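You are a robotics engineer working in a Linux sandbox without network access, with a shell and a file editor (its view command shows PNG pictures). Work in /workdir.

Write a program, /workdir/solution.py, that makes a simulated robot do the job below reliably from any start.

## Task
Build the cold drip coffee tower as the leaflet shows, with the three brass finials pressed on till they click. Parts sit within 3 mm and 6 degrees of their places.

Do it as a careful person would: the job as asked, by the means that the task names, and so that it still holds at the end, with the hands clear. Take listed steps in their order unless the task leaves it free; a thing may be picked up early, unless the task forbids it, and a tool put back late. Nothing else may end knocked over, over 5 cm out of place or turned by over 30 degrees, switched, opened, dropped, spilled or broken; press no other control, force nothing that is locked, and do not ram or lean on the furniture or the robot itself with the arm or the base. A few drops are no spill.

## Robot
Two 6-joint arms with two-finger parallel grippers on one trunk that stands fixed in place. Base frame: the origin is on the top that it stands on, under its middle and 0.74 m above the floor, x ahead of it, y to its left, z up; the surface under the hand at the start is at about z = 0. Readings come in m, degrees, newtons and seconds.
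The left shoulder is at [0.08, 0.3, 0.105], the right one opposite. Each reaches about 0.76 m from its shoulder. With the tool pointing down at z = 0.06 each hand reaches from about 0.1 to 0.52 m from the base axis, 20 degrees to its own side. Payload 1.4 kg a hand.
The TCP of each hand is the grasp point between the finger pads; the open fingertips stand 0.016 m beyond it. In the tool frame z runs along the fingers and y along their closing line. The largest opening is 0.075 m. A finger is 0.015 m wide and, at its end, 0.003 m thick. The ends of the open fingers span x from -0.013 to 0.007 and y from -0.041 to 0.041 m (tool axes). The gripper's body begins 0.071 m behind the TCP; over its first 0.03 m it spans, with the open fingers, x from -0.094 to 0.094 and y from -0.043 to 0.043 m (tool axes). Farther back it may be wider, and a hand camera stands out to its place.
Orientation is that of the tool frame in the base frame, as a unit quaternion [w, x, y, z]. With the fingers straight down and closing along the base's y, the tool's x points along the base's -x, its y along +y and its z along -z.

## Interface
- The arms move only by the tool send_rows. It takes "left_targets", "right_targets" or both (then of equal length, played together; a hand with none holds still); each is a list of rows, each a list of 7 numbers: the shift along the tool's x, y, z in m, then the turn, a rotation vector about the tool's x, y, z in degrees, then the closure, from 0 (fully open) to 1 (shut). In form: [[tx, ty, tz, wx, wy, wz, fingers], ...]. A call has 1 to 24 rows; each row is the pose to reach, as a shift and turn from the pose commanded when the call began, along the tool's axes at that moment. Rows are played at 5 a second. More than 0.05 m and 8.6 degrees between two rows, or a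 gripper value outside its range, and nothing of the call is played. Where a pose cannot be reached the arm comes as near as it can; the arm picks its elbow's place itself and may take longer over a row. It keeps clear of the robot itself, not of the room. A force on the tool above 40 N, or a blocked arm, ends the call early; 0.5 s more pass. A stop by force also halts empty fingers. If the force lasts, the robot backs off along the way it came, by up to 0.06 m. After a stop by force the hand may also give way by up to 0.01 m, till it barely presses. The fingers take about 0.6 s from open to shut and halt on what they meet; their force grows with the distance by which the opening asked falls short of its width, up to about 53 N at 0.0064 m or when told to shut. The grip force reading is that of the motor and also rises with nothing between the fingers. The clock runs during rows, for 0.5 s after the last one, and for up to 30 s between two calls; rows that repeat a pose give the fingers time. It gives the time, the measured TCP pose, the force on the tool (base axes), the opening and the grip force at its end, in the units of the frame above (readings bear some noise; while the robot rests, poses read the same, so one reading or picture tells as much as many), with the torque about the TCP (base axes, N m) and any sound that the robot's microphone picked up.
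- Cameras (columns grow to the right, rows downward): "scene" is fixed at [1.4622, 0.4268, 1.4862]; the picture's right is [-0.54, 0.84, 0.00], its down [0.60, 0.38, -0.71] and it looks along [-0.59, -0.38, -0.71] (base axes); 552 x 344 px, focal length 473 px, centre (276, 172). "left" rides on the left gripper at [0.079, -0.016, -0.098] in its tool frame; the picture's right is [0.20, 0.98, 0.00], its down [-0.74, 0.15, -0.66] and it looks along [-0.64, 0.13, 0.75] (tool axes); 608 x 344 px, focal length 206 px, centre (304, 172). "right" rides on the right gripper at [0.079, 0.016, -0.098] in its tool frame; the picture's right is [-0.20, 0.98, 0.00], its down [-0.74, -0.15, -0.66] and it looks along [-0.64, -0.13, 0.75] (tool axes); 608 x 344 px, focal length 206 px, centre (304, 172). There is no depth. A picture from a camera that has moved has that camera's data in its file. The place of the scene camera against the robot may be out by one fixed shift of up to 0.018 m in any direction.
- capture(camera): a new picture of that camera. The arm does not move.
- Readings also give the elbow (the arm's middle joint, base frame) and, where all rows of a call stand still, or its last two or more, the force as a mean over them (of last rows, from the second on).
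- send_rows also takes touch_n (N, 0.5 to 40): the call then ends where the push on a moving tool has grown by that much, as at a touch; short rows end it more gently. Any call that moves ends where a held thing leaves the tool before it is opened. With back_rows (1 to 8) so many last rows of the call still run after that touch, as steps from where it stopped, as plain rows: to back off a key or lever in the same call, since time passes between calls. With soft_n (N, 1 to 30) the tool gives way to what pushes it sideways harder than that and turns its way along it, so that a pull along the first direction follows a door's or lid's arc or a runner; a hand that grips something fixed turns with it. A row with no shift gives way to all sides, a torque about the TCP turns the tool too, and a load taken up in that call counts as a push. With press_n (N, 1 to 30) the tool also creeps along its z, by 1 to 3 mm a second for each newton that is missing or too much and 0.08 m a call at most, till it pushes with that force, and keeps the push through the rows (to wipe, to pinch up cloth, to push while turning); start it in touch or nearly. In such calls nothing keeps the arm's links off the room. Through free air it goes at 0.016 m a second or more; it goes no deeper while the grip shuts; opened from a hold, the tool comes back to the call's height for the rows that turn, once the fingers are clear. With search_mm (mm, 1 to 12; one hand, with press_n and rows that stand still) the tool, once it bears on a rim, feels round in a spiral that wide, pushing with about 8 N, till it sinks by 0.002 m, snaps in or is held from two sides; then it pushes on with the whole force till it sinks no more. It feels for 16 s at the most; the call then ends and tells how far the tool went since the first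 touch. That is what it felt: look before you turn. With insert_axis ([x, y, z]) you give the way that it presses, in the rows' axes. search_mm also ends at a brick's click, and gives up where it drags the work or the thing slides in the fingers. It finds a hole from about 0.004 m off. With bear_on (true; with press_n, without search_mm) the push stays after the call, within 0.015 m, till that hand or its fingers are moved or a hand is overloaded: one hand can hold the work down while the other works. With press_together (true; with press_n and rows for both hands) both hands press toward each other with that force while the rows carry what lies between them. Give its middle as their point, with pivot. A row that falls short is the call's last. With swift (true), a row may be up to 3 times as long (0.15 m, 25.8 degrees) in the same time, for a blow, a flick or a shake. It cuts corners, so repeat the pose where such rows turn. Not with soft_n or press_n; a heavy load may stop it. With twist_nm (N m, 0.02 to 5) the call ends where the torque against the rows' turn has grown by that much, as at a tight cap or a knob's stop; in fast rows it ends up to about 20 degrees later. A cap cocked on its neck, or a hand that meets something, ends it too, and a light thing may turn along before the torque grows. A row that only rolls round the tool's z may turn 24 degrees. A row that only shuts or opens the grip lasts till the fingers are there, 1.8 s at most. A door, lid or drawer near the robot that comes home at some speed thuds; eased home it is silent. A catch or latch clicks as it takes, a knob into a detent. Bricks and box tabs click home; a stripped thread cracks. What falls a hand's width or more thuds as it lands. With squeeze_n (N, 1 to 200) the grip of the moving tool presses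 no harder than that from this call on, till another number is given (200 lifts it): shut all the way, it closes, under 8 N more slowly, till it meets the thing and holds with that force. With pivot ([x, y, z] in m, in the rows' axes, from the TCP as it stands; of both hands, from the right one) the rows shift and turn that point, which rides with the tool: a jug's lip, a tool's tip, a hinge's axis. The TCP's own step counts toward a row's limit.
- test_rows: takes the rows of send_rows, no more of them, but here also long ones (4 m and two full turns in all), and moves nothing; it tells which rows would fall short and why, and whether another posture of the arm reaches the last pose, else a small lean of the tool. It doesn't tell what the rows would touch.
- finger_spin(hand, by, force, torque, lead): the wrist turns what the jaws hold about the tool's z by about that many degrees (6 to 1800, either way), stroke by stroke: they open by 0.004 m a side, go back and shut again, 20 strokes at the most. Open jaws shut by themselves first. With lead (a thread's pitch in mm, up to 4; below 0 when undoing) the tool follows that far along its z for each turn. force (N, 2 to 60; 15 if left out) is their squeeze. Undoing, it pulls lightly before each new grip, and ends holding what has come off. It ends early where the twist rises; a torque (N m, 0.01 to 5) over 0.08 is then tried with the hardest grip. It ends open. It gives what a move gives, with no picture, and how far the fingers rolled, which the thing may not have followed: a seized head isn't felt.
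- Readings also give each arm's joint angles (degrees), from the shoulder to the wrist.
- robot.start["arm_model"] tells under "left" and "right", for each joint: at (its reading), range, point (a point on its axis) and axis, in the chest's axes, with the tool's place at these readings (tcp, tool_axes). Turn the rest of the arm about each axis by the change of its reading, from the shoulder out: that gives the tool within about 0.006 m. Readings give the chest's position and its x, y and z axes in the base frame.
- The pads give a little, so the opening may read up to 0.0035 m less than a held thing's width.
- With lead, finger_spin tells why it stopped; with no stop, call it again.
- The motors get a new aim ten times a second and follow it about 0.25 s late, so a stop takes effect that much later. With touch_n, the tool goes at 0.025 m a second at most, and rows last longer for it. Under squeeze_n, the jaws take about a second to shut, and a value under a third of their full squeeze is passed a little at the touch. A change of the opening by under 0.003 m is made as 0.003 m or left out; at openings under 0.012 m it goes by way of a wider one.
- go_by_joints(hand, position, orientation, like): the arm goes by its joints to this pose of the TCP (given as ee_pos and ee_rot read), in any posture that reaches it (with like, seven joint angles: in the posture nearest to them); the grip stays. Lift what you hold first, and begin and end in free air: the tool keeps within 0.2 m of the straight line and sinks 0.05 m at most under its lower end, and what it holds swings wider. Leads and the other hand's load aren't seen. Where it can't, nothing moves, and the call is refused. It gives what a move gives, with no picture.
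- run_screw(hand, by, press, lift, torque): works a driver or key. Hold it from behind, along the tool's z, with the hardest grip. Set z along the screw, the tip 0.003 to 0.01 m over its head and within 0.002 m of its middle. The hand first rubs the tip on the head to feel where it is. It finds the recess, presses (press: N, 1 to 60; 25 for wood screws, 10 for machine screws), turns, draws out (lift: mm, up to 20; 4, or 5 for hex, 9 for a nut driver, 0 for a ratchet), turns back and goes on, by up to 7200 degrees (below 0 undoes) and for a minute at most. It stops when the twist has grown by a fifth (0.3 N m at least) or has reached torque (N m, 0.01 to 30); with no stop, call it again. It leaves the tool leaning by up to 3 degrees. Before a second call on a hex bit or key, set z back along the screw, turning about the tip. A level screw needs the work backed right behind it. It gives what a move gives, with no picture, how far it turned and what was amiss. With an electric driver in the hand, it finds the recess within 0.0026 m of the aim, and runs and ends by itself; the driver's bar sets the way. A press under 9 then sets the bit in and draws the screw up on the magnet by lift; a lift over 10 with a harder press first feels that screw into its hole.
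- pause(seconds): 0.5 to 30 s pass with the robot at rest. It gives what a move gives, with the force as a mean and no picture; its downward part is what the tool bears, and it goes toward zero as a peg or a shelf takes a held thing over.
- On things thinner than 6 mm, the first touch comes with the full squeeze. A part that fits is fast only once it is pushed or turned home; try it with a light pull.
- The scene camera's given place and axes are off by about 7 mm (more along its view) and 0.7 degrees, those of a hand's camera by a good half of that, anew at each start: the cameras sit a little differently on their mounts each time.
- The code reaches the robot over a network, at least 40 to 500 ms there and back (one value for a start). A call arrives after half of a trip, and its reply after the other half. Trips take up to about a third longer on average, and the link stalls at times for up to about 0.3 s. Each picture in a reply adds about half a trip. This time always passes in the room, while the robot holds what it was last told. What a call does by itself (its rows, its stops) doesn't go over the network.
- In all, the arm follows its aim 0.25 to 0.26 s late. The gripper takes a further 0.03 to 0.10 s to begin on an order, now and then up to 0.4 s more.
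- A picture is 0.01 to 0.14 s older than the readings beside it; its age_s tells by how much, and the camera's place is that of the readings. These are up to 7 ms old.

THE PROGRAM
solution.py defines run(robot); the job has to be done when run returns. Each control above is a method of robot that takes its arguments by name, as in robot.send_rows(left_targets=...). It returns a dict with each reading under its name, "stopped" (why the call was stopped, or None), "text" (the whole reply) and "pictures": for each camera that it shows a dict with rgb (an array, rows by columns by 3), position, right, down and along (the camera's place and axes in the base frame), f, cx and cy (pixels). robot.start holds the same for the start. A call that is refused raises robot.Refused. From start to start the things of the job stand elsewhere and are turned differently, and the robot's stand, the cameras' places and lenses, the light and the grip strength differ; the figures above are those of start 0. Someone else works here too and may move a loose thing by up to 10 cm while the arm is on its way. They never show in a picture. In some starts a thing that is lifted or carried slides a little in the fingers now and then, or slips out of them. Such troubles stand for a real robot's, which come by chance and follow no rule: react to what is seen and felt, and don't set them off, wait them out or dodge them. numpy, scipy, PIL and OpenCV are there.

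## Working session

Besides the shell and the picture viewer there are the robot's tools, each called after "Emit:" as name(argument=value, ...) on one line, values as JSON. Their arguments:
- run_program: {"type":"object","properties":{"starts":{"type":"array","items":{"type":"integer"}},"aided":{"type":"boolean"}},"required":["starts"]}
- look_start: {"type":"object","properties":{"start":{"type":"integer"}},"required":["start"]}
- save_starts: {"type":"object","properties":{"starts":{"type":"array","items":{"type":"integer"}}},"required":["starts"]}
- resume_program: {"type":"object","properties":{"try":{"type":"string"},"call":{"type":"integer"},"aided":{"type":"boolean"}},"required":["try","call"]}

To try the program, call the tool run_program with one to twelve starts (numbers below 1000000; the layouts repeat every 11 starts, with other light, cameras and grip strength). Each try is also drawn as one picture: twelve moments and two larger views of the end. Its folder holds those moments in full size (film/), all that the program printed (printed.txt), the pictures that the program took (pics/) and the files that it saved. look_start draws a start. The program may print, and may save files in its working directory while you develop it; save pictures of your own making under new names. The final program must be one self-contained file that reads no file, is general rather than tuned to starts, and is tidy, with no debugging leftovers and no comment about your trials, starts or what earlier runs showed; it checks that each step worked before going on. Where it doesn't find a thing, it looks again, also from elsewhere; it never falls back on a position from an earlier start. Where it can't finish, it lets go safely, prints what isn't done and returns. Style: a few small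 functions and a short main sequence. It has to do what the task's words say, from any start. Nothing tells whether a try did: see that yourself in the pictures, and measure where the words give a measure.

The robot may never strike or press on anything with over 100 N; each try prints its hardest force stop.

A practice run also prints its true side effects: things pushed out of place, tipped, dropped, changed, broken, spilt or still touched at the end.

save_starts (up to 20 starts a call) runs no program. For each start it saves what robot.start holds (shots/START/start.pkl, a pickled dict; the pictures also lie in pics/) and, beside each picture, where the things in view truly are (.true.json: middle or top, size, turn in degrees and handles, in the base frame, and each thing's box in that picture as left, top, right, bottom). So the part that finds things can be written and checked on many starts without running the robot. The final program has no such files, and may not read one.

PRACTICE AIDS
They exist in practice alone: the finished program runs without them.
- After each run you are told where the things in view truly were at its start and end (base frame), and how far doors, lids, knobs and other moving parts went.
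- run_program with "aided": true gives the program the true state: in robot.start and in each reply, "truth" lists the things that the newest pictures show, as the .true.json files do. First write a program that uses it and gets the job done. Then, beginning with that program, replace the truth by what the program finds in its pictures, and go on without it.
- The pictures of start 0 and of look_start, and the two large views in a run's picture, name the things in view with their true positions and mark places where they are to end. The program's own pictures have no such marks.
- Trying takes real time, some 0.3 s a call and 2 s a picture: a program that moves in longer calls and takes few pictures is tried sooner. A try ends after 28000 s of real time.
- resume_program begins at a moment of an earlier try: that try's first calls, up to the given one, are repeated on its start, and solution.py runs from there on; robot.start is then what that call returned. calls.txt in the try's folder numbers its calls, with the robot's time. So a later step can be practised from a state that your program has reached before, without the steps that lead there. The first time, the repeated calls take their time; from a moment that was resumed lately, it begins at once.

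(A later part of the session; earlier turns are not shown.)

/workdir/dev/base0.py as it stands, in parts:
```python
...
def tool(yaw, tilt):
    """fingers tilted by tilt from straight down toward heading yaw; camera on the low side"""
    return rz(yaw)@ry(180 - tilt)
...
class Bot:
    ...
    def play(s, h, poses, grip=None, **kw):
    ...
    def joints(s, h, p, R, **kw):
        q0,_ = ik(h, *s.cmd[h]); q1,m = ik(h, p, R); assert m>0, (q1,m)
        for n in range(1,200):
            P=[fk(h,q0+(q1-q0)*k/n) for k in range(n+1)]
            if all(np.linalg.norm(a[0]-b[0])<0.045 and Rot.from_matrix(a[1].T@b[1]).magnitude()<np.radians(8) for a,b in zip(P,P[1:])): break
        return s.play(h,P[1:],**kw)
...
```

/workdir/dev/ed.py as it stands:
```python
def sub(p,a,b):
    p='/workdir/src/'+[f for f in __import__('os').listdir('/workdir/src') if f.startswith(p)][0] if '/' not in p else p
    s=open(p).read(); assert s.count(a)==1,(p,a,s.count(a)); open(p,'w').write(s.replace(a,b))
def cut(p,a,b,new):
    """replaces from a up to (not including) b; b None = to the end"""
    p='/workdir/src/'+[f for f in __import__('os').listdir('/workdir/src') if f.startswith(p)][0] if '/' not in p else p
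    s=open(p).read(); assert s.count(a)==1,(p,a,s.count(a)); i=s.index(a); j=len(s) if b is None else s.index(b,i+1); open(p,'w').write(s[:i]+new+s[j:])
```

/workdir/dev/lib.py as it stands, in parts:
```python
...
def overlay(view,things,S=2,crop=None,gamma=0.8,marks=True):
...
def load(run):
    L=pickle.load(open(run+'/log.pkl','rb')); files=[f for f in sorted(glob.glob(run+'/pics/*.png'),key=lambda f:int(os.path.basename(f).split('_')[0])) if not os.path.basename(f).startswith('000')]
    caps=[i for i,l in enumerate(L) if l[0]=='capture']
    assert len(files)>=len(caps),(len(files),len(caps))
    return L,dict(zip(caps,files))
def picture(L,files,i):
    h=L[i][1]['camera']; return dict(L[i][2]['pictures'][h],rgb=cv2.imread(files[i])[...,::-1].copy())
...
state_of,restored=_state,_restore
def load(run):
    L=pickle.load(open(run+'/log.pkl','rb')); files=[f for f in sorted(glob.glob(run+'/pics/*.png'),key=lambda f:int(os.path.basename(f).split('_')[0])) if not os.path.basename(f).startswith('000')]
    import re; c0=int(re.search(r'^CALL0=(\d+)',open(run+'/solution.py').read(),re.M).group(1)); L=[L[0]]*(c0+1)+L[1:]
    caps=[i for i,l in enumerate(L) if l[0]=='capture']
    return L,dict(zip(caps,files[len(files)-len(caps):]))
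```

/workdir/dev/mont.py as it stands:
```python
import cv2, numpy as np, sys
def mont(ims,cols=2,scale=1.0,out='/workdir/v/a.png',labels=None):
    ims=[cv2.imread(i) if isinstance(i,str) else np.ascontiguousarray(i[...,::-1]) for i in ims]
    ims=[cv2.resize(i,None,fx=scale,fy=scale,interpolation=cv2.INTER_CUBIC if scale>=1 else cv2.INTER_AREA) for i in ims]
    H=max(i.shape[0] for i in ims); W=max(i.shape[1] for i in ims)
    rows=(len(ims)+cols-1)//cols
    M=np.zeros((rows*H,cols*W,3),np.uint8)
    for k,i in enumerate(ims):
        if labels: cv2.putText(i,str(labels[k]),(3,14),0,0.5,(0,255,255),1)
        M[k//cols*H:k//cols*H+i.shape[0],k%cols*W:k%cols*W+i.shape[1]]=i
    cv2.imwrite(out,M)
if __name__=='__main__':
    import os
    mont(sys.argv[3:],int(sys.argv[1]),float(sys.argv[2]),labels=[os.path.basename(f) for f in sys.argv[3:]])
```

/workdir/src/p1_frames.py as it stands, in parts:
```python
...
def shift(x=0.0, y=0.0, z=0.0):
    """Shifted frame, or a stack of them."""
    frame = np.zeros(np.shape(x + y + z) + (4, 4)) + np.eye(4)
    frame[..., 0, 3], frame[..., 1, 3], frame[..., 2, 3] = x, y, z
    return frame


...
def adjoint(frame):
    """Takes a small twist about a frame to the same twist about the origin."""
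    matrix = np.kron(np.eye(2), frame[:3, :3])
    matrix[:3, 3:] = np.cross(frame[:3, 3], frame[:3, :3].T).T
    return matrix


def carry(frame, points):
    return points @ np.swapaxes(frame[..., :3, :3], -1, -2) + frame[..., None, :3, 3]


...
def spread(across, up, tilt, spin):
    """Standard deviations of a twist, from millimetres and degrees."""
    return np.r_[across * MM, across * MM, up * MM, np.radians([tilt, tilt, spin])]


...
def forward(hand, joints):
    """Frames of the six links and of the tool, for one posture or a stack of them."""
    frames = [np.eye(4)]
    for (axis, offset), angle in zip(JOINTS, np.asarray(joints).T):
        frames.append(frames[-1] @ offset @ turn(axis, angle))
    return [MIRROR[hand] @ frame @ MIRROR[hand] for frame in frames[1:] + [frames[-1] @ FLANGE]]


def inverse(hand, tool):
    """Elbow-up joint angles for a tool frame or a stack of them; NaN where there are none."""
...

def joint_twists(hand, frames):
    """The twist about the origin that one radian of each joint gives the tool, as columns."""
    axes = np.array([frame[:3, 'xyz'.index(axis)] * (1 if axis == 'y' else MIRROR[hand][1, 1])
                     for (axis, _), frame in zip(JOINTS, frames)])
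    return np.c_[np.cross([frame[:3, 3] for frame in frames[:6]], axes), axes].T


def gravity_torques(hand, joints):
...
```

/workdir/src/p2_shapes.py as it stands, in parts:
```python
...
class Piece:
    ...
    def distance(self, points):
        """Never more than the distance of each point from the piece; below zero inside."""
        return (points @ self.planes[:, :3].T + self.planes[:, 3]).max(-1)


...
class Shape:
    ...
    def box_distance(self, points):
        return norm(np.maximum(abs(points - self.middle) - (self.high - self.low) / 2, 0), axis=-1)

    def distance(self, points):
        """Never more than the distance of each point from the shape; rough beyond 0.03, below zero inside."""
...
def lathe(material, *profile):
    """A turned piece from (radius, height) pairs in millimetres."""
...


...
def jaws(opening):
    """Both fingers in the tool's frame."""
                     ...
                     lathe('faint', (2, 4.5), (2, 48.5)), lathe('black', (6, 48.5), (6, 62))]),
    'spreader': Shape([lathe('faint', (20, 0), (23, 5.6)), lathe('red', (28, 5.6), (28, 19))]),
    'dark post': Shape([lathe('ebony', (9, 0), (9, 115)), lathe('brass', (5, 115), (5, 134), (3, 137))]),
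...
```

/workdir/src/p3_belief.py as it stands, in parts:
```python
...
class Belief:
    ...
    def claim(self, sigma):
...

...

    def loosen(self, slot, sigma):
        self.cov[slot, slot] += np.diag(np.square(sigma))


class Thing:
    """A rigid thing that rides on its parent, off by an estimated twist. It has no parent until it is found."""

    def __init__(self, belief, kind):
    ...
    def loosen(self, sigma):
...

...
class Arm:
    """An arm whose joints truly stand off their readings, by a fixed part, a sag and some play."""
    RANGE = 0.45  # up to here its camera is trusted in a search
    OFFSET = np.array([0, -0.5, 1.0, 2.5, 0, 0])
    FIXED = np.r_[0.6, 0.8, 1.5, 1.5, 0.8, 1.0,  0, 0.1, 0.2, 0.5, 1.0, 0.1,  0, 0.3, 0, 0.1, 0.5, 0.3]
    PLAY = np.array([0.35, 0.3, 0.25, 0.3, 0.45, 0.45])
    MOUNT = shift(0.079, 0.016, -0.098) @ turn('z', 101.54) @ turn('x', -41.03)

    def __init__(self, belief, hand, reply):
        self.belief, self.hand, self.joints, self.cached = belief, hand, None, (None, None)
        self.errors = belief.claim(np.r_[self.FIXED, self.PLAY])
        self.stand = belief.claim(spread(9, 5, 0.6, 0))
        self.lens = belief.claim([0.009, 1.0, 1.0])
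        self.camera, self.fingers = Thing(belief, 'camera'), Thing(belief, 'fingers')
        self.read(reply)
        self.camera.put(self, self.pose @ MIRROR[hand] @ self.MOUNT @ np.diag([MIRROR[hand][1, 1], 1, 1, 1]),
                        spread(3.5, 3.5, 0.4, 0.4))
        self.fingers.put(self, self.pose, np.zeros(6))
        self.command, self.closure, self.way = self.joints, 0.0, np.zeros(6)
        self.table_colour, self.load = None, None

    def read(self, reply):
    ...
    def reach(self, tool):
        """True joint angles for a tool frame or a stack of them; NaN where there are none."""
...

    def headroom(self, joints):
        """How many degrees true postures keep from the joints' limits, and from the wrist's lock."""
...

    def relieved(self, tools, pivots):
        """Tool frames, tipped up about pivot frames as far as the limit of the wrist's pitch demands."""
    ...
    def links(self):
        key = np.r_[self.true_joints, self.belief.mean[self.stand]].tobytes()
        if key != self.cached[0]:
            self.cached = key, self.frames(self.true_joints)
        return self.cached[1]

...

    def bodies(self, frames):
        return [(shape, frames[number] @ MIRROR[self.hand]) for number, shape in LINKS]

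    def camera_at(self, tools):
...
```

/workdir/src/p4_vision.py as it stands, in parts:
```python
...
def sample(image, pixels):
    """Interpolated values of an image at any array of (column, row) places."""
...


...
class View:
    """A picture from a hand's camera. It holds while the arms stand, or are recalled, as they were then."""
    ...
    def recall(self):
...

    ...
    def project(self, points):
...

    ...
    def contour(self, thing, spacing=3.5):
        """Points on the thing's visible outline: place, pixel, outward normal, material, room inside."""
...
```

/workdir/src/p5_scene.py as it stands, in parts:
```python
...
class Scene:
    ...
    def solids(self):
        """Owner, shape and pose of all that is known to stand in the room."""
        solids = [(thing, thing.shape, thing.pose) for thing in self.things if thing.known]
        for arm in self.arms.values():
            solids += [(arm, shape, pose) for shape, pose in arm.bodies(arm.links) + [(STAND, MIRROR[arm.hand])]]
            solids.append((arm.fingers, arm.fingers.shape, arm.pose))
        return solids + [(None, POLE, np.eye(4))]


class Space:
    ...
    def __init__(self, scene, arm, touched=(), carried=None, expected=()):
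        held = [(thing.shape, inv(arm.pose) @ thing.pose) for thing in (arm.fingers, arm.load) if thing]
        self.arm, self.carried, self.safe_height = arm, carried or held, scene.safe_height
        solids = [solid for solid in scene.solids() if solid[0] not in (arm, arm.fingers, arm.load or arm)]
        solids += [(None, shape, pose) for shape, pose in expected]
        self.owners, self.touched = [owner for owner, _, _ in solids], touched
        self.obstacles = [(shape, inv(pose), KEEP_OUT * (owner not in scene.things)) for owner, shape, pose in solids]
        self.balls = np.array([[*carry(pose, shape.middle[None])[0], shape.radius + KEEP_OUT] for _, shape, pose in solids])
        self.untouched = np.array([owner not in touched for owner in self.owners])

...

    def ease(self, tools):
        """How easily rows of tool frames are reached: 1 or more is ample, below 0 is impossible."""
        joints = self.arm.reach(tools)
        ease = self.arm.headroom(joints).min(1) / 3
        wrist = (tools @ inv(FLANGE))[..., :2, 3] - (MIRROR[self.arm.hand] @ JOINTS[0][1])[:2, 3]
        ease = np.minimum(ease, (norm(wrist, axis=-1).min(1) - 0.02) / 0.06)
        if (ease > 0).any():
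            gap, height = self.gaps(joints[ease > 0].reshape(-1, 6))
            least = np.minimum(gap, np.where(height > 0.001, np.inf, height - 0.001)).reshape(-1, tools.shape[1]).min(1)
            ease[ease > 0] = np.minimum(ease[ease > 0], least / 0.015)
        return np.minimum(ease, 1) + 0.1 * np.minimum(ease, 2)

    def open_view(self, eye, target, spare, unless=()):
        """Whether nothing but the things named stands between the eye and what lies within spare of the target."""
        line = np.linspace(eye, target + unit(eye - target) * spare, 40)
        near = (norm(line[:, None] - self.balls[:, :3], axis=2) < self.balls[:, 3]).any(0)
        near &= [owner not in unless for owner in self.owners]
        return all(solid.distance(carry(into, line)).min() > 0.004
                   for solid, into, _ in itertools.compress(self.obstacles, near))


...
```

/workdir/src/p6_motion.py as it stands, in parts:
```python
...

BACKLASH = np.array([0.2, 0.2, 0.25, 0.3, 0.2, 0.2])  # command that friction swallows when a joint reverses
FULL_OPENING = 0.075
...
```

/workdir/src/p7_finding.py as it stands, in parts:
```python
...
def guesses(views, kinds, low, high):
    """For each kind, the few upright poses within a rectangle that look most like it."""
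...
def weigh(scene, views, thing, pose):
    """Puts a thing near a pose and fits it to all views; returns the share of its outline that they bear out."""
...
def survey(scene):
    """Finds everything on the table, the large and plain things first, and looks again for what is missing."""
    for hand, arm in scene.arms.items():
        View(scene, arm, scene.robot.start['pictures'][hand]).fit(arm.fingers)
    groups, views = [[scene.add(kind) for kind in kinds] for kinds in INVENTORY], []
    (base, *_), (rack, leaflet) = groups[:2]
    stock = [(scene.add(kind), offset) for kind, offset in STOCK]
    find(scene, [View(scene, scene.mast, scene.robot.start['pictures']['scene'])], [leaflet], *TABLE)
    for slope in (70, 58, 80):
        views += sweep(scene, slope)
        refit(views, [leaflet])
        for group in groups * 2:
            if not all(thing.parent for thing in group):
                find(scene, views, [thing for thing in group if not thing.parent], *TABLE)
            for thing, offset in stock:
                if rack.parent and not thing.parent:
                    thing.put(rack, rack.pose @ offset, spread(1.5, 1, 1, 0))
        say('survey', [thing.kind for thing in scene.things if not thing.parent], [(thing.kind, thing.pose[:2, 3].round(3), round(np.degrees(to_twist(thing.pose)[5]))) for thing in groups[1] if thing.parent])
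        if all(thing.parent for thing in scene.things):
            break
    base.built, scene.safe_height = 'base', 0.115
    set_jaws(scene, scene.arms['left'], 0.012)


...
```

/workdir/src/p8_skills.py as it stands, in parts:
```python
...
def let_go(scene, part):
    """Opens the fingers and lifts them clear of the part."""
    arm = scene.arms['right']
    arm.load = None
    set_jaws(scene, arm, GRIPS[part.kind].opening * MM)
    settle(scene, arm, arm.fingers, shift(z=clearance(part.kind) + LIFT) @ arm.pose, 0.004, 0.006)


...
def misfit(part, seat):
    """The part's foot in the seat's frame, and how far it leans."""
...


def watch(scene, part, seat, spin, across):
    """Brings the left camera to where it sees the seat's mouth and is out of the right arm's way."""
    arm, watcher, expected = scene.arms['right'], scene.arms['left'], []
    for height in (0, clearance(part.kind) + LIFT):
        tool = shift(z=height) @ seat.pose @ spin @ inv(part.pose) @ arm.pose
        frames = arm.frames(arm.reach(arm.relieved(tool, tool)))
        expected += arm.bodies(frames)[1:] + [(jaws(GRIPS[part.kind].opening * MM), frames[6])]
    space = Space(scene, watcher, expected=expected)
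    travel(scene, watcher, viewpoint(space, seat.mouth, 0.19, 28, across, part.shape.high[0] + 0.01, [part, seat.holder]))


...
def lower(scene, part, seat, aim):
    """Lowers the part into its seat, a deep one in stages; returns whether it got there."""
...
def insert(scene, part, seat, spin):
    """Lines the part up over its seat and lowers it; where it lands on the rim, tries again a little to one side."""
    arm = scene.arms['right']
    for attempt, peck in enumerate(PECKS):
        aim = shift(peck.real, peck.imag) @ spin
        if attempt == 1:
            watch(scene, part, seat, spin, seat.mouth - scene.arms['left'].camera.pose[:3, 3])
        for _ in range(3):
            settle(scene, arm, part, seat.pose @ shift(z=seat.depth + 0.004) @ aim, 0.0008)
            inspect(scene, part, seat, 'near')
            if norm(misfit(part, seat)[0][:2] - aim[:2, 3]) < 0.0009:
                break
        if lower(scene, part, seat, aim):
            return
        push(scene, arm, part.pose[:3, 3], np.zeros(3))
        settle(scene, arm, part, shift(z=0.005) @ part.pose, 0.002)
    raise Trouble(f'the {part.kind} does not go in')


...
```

```bash
cd /workdir; export OMP_NUM_THREADS=1 OPENBLAS_NUM_THREADS=1; cat > dev/bl.py <<'EOF'
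exec(open('/workdir/dev/lib.py').read())
for run in sys.argv[1:]:
    run='runs/'+run; rows=[]; prev=None
    for f in sorted(glob.glob(run+'/snap/[0-9]*right.pkl')):
        d=pickle.load(open(f,'rb'))[1]
        rows.append(np.r_[d['command']-d['joints'],d['way'],gravity_torques('right',d['joints'])])
    R=np.array(rows); lag,way,g=R[:,:6],R[:,6:12],R[:,12:]
    up=np.array([np.median(lag[way[:,j]>0,j]) for j in range(6)]); dn=np.array([np.median(lag[way[:,j]<0,j]) for j in range(6)])
    sd=np.array([np.median(abs(lag[:,j]-np.where(way[:,j]>0,up[j],dn[j]))) for j in range(6)])
    print(run[9:],'band',(up-dn).round(2),'mid',((up+dn)/2).round(2),'mad',sd.round(2))
EOF
python3 dev/bl.py 022_start22 022_start23 022_start25 022_start28 022_start29 022_start30 021_start11 021_start13
```

```text
start22 band [0.17 0.3  0.34 0.21 0.22 0.18] mid [-0.1   0.09 -0.19  0.   -0.11 -0.08] mad [0.12 0.17 0.19 0.22 0.15 0.13]
start23 band [0.03 0.3  0.28 0.3  0.2  0.15] mid [-0.11 -0.1   0.04 -0.21 -0.06 -0.09] mad [0.14 0.14 0.15 0.21 0.16 0.15]
start25 band [0.16 0.38 0.37 0.25 0.26 0.24] mid [-0.01 -0.05 -0.04 -0.17 -0.04  0.02] mad [0.12 0.17 0.2  0.2  0.17 0.14]
start28 band [ 0.18  0.28  0.34  0.35 -0.01  0.24] mid [ 0.07 -0.12 -0.12 -0.05 -0.03  0.05] mad [0.13 0.16 0.14 0.17 0.09 0.14]
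start29 band [0.24 0.41 0.39 0.35 0.24 0.16] mid [-0.03 -0.09 -0.08 -0.09 -0.03 -0.08] mad [0.09 0.14 0.13 0.15 0.15 0.07]
start30 band [0.12 0.29 0.44 0.24 0.21 0.14] mid [ 0.1   0.04 -0.29  0.08  0.13  0.11] mad [0.13 0.18 0.21 0.2  0.15 0.11]
start11 band [0.13 0.33 0.39 0.2  0.15 0.19] mid [ 0.04  0.01 -0.06 -0.13  0.   -0.02] mad [0.13 0.14 0.2  0.21 0.15 0.12]
start13 band [0.19 0.34 0.34 0.29 0.2  0.14] mid [ 0.07 -0.1  -0.1  -0.05  0.12  0.02] mad [0.12 0.17 0.17 0.2  0.11 0.12]
```

```bash
cd /workdir; export OMP_NUM_THREADS=1 OPENBLAS_NUM_THREADS=1; cat > /tmp/e.py <<'EOF'
import sys; sys.path.insert(0,'/workdir/dev')
from ed import *
sub('p2',"lathe('faint', (20, 0), (23, 5.6))","lathe('faint', (23, 0), (24.3, 5.6))")
# belief
sub('p3',"""    def loosen(self, slot, sigma):
        self.cov[slot, slot] += np.diag(np.square(sigma))
""","""    def loosen(self, slot, sigma):
        self.cov[slot, slot] += np.diag(np.square(sigma))

    def measure(self, effect, miss, sigma):
        gain = self.cov @ effect.T @ inv(effect @ self.cov @ effect.T + np.eye(len(miss)) * sigma ** 2)
        self.mean, self.cov = self.mean + gain @ miss, self.cov - gain @ effect @ self.cov
""")
sub('p3','''    """An arm whose joints truly stand off their readings, by a fixed part, a sag and some play."""''',
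'''    """An arm whose tool is truly off its readings: as if each joint had a fixed error, a sag and some play,
    and the stand were shifted so as to make up for these in the starting posture."""''')
sub('p3',"np.r_[0.6, 0.8, 1.5, 1.5, 0.8, 1.0,","np.r_[0.5, 0.8, 1.0, 2.8, 0.8, 1.6,")
sub('p3',"OFFSET = np.array([0, -0.5, 1.0, 2.5, 0, 0])","OFFSET = np.array([0, 0, 0.5, 2.5, 0, 0])")
sub('p3',"belief.claim(spread(9, 5, 0.6, 0))","belief.claim(spread(20, 12, 0.6, 0))")
sub('p3',"""        self.read(reply)
        self.camera.put""","""        self.read(reply)
        belief.measure((adjoint(shift(*-self.pose[:3, 3])) @ self.jacobian)[:3],
                       (forward(hand, self.joints)[6] - self.pose)[:3, 3], 0.002)
        self.camera.put""")
sub('p3',"""    def bodies(self, frames):
        return [(shape, frames[number] @ MIRROR[self.hand]) for number, shape in LINKS]
""","""    def physical(self, joints):
        \"\"\"The angles that the links really take, on the unshifted stand, to bring the tool where it is believed.\"\"\"
        real = inverse(self.hand, self.frames(joints)[6])
        return np.where((abs(real - joints) < 45).all(-1, keepdims=True), real, joints)

    def bodies(self, real, carried=()):
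        \"\"\"Shapes and frames of the links at their real angles, and of things that ride on the tool.\"\"\"
        frames = forward(self.hand, real)
        return ([(shape, frames[number] @ MIRROR[self.hand]) for number, shape in LINKS]
                + [(shape, frames[6] @ grip) for shape, grip in carried])
""")
sub('p3',"""            self.cached = key, self.frames(self.true_joints)
""","""            self.cached = key, self.frames(self.true_joints)
""")
sub('p5',"arm.bodies(arm.links) + [(STAND","arm.bodies(arm.physical(arm.true_joints)) + [(STAND")
cut('p5',"        self.obstacles = [(shape, inv(pose), KEEP_OUT","    def ease(","""        self.obstacles = [(shape, inv(pose)) for _, shape, pose in solids]
        self.balls = np.array([[*carry(pose, shape.middle[None])[0], shape.radius] for _, shape, pose in solids])
        self.robot = np.array([owner not in scene.things for owner in self.owners])
        self.untouched = np.array([owner not in touched for owner in self.owners])

    def nearest(self, shape, pose, gap, which, more=()):
        \"\"\"Lowers the gap, for a stack of poses of a shape, to its distance from some of the obstacles.\"\"\"
        middle = carry(pose, shape.middle[None])
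        near = (norm(middle - self.balls[:, :3], axis=2) < self.balls[:, 3] + shape.radius + gap[:, None]).any(0)
        for solid, into in [*itertools.compress(self.obstacles, near & which), *more]:
            close = solid.box_distance(carry(into, middle)[:, 0]) < shape.radius + np.maximum(gap, 0)
            if close.any():
                gap[close] = np.minimum(gap[close], solid.distance(carry((into @ pose)[close], shape.dots)).min(1))
        return gap

    def gaps(self, joints):
        \"\"\"For a stack of postures: the gap to the nearest thing (0.03 at most), and that to the table.

        The wrist also keeps away from the shoulder's axis, where the arm would swing round.
        \"\"\"
        arm, real = self.arm, self.arm.physical(joints)
        bodies = arm.bodies(real, self.carried)
        gap = np.minimum(np.minimum(overhang(real), overhang(joints)) - 0.025, 0.03)
        for shape, pose in arm.bodies(real - arm.true_joints + arm.joints, self.carried):
            gap = self.nearest(shape, pose, gap + KEEP_OUT, self.robot) - KEEP_OUT
        own = [(STAND, MIRROR[arm.hand]), (bodies[0][0], inv(bodies[0][1]))]
        for number, (shape, pose) in enumerate(bodies):
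            gap = self.nearest(shape, pose, gap, ~self.robot & (self.untouched | (number < len(LINKS))), own * (number > 1))
        return gap, np.min([carry(pose, shape.corners)[..., 2].min(1) for shape, pose in bodies[1:]], axis=0)

""")
sub('p5',"""        ease = self.arm.headroom(joints).min(1) / 3
        wrist = (tools @ inv(FLANGE))[..., :2, 3] - (MIRROR[self.arm.hand] @ JOINTS[0][1])[:2, 3]
        ease = np.minimum(ease, (norm(wrist, axis=-1).min(1) - 0.02) / 0.06)
""","""        ease = np.fmin(self.arm.headroom(joints) / 3, (overhang(joints) - 0.02) / 0.06).min(1)
""")
sub('p5',"for solid, into, _ in itertools.compress(self.obstacles, near))","for solid, into in itertools.compress(self.obstacles, near))")
sub('p1',"""def joint_twists(""","""def overhang(joints):
    \"\"\"How far the wrist stands out from the shoulder's axis.\"\"\"
    upper, fore, wrist = np.radians(np.moveaxis(np.cumsum(joints[..., 1:4], axis=-1), -1, 0))
    return 0.02 + 0.264 * np.sin(upper) + 0.245 * np.sin(fore) - 0.06 * np.cos(fore) + 0.074 * np.sin(wrist)


def joint_twists(""")
sub('p8',"""        frames = arm.frames(arm.reach(arm.relieved(tool, tool)))
        expected += arm.bodies(frames)[1:] + [(jaws(GRIPS[part.kind].opening * MM), frames[6])]
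""","""        real = arm.physical(arm.reach(arm.relieved(tool, tool)))
        expected += arm.bodies(real, [(jaws(GRIPS[part.kind].opening * MM), np.eye(4))])[1:]
""")
sub('p6',"[0.2, 0.2, 0.25, 0.3, 0.2, 0.2]","[0.17, 0.32, 0.36, 0.28, 0.2, 0.18]")
sub('p7',"""[leaflet], *TABLE)
""","""[leaflet], *TABLE)
    if leaflet.known:
        leaflet.put(scene.belief, leaflet.pose, spread(15, 0, 0, 4))
""")
sub('p8',"""    arm = scene.arms['right']
    for attempt, peck in enumerate(PECKS):
        aim = shift(peck.real, peck.imag) @ spin
""","""    arm, drift = scene.arms['right'], np.zeros(2)
    for attempt, peck in enumerate(PECKS):
        aim = shift(*np.array([peck.real, peck.imag]) - drift) @ spin
""")
sub('p8',"""        if lower(scene, part, seat, aim):
            return
""","""        start = misfit(part, seat)[0][:2]
        if lower(scene, part, seat, aim):
            return
        drift += (np.clip(misfit(part, seat)[0][:2] - start, -0.003, 0.003) - drift) / 2
""")
EOF
python3 /tmp/e.py; cat > /tmp/d.py <<'EOF'
exec(open('/workdir/dev/lib.py').read())
run='runs/022_start26'; L,files=load(run)
sc=restored(pickle.load(open(sorted(glob.glob(run+'/snap/[0-9]*'))[-1],'rb')))
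print([(t.kind,t.pose[:2,3].round(2).tolist()) for t in sc.things if t.parent is sc.belief])
a=sc.arms['right']; print(sc.belief.mean[a.errors].round(1))
EOF
python3 /tmp/d.py; grep -v "^  " runs/022_start26/say.txt | cut -c1-330 | head -14
```

```text
[('base', [0.27, -0.3]), ('shelf', [0.2, -0.52]), ('shelf', [0.41, -0.53]), ('rack', [0.17, -0.72]), ('leaflet', [0.02, -0.69]), ('drip dish', [0.45, -0.2]), ('funnel', [0.3, 0.01]), ('spreader', [0.19, 0.0]), ('lid', [0.26, 0.13]), ('carafe', [0.27, -0.12]), ('coffee cylinder', [0.44, -0.07]), ('globe', [0.41, 0.13])]
[-0.6  0.6  0.4 -0.6 -0.3  1.   0.   0.   0.   0.2  0.2  0.   0.   0.1  0.  -0.   0.1  0.2  0.  -0.   0.   0.  -0.   0. ]
[0 0s 2r] find leaf:0.88@0.03,-0.70
[27 74s 61r] find base:0.69@0.27,-0.30 base:0.36@0.20,-0.53 shel:0.94@0.21,-0.52 shel:0.85@0.42,-0.54 shel:0.40@0.26,-0.31
[27 74s 84r] find rack:0.65@0.17,-0.72 rack:0.37@0.08,-0.72 rack:0.46@0.25,-0.71
[27 74s 97r] find drip:0.83@0.45,-0.21 funn:0.66@0.16,-0.12 funn:0.66@0.30,0.01 spre:0.90@0.19,0.01 lid:0.91@0.25,0.13 lid:0.39@0.06,0.21
[27 74s 101r] find cara:0.73@0.27,-0.12 cara:0.56@0.41,0.13 cara:0.37@0.44,-0.07 coff:0.44@0.40,0.13 coff:0.71@0.44,-0.07 coff:0.49@0.27,-0.11 coff:0.43@0.40,0.11 glob:0.77@0.41,0.13 glob:0.49@0.28,-0.12 glob:0.39@0.44,-0.07 glob:0.78@0.40,0.12
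[27 74s 104r] find 
[27 74s 104r] survey ['filter'] [('rack', array([ 0.173, -0.72 ]), 5), ('leaflet', array([ 0.019, -0.687]), -6)]
[56 176s 142r] find 
[56 176s 144r] find 
[56 176s 144r] survey ['filter'] [('rack', array([ 0.172, -0.72 ]), 5), ('leaflet', array([ 0.016, -0.685]), -6)]
[56 176s 146r] Traceback (most recent call last):
Refused: row 8 steps farther than a row can; nothing moved
```

```bash
cd /workdir; export OMP_NUM_THREADS=1 OPENBLAS_NUM_THREADS=1; cat > /tmp/d.py <<'EOF'
exec(open('/workdir/dev/lib.py').read())
run='runs/022_start26'; L,files=load(run)
st=pickle.load(open(sorted(glob.glob(run+'/snap/[0-9]*'))[-1],'rb')); sc=restored(st)
fu=[t for t in sc.things if t.kind=='funnel'][0]; fi=[t for t in sc.things if t.kind=='filter'][0]; V=[]
for i in range(1,28):
    name,kw,r=L[i]
    if 'right_ee_pos' in r:
        for a in sc.arms.values(): a.read(r)
    if name=='capture': V.append(View(sc,sc.arms[kw['camera']],picture(L,files,i)))
p=fu.pose; fu.parent=None
print(list(guesses(V,['filter','funnel'],*TABLE))[0:0],[(k,p[:2,3].round(2).tolist()) for k,p in guesses(V,['filter','funnel'],*TABLE)])
print(weigh(sc,V,fi,shift(*p[:3,3])),weigh(sc,V,fu,shift(0.16,-0.12)))
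ims=[]
for t in (fi,fu):
    n=[len(v.recall().contour(t)[0]) for v in V]
    for k in np.argsort(n)[::-1][:4]:
        v=V[k].recall(); s=v.fit(t,need=0.2); m=v.project(carry(t.pose,t.shape.middle[None]))[0][0]; m=np.clip(m,40,v.size-40)
        ims.append(overlay(v,[t],5,(m[0]-40,m[1]-40,m[0]+40,m[1]+40))[:400,:400]); print(t.kind,v.arm.hand,n[k],s,sample(v.colour,v.project(carry(t.pose,np.array([[0.015,0,0.004],[0,0.015,0.004],[0,0,0.055]] if t is fi else [[0.024,0,0.024],[0,0,0.015],[0,0.024,0.024]])))[0]).round(2).tolist())
mont(ims,4,1)
EOF
python3 /tmp/d.py
```

```text
[] [('filter', [0.3, 0.01]), ('filter', [0.07, -0.41]), ('filter', [0.06, 0.19]), ('filter', [0.03, -0.57]), ('funnel', [0.16, -0.12]), ('funnel', [0.3, 0.01]), ('funnel', [0.17, -0.13]), ('funnel', [0.02, -0.59])]
0.8898046398046399 0.6363636363636364
filter left 29 1.0 [[0.11999999731779099, -0.09000000357627869, 0.699999988079071], [0.10999999940395355, -0.07999999821186066, 0.4300000071525574], [0.12999999523162842, -0.07999999821186066, -0.17000000178813934]]
filter left 27 1.0 [[0.10999999940395355, -0.03999999910593033, -1.1200000047683716], [0.10999999940395355, -0.07000000029802322, 0.36000001430511475], [0.12999999523162842, -0.07999999821186066, -0.3199999928474426]]
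filter right 27 0.8571428571428571 [[0.10000000149011612, -0.10999999940395355, 0.5199999809265137], [0.07999999821186066, -0.09000000357627869, -0.25], [0.10000000149011612, -0.10999999940395355, -0.47999998927116394]]
filter left 25 1.0 [[0.10999999940395355, -0.07999999821186066, 0.5], [0.10999999940395355, -0.07999999821186066, 0.5400000214576721], [0.11999999731779099, -0.09000000357627869, -0.15000000596046448]]
funnel right 25 0.76 [[0.11999999731779099, -0.15000000596046448, 0.28999999165534973], [0.11999999731779099, -0.14000000059604645, -0.09000000357627869], [0.10999999940395355, -0.12999999523162842, 0.36000001430511475]]
funnel left 23 0.6956521739130435 [[0.12999999523162842, -0.11999999731779099, 0.38999998569488525], [0.12999999523162842, -0.11999999731779099, 0.27000001072883606], [0.12999999523162842, -0.11999999731779099, 0.46000000834465027]]
funnel right 23 0.9565217391304348 [[0.10999999940395355, -0.15000000596046448, 0.30000001192092896], [0.10000000149011612, -0.14000000059604645, -0.25], [0.10999999940395355, -0.15000000596046448, 0.3400000035762787]]
funnel right 7 None [[0.10000000149011612, -0.10999999940395355, -0.8799999952316284], [0.11999999731779099, -0.15000000596046448, 0.1899999976158142], [0.07000000029802322, -0.07000000029802322, 0.1599999964237213]]
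```

View /workdir/v/a.png

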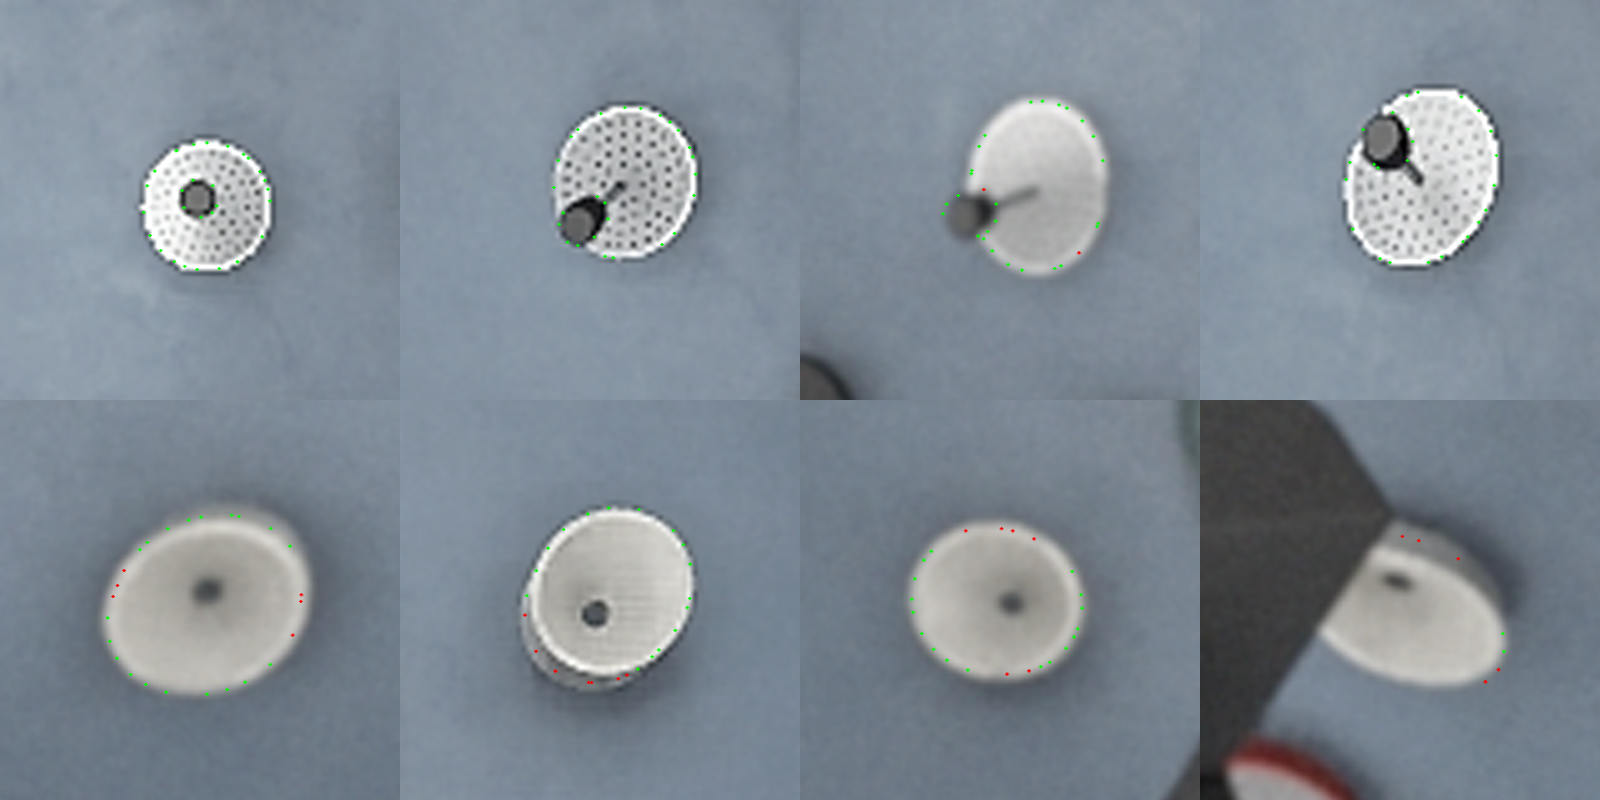

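```bash
cd /workdir; ls; wc -l src/*; ls runs | tail -20; ls dev
```

```text
__pycache__
dev
pics
runs
say.txt
shots
solution.py
src
start0
v
  155 src/p1_frames.py
  172 src/p2_shapes.py
  184 src/p3_belief.py
  218 src/p4_vision.py
  179 src/p5_scene.py
   86 src/p6_motion.py
  174 src/p7_finding.py
  252 src/p8_skills.py
   96 src/p9_main.py
 1516 total
021_start11
021_start12
021_start13
021_start14
021_start15
021_start16
021_start17
021_start18
021_start19
021_start20
021_start21
022_start22
022_start23
022_start25
022_start26
022_start27
022_start28
022_start29
022_start30
023_start29
a1.py
a10.py
a11.py
a12.py
a13.py
a14.py
a2.py
a3.py
a4.py
a5.py
a6.py
a7.py
a8.py
a9.py
base0.py
bl.py
c1.py
c2.py
c3.py
cam.py
cam2.py
cv.py
dry.py
e1.py
e2.py
e3.py
e4.py
e5.py
e6.py
ed.py
err.py
err2.py
f1.py
fake.py
go.py
kin.py
lag.py
lf.py
lf2.py
lf3.py
lib.py
lids.py
lk.py
lk2.py
mk.sh
mont.py
r2.py
reach.py
rect.py
s1.py
s2.py
s3.py
s4.py
shapefit.py
st.py
sur.py
sv.py
t1.py
t2.py
t3.py
t4.py
t5.py
t6.py
t7.py
t8.py
t9.py
vis0.py
wrap.py
```

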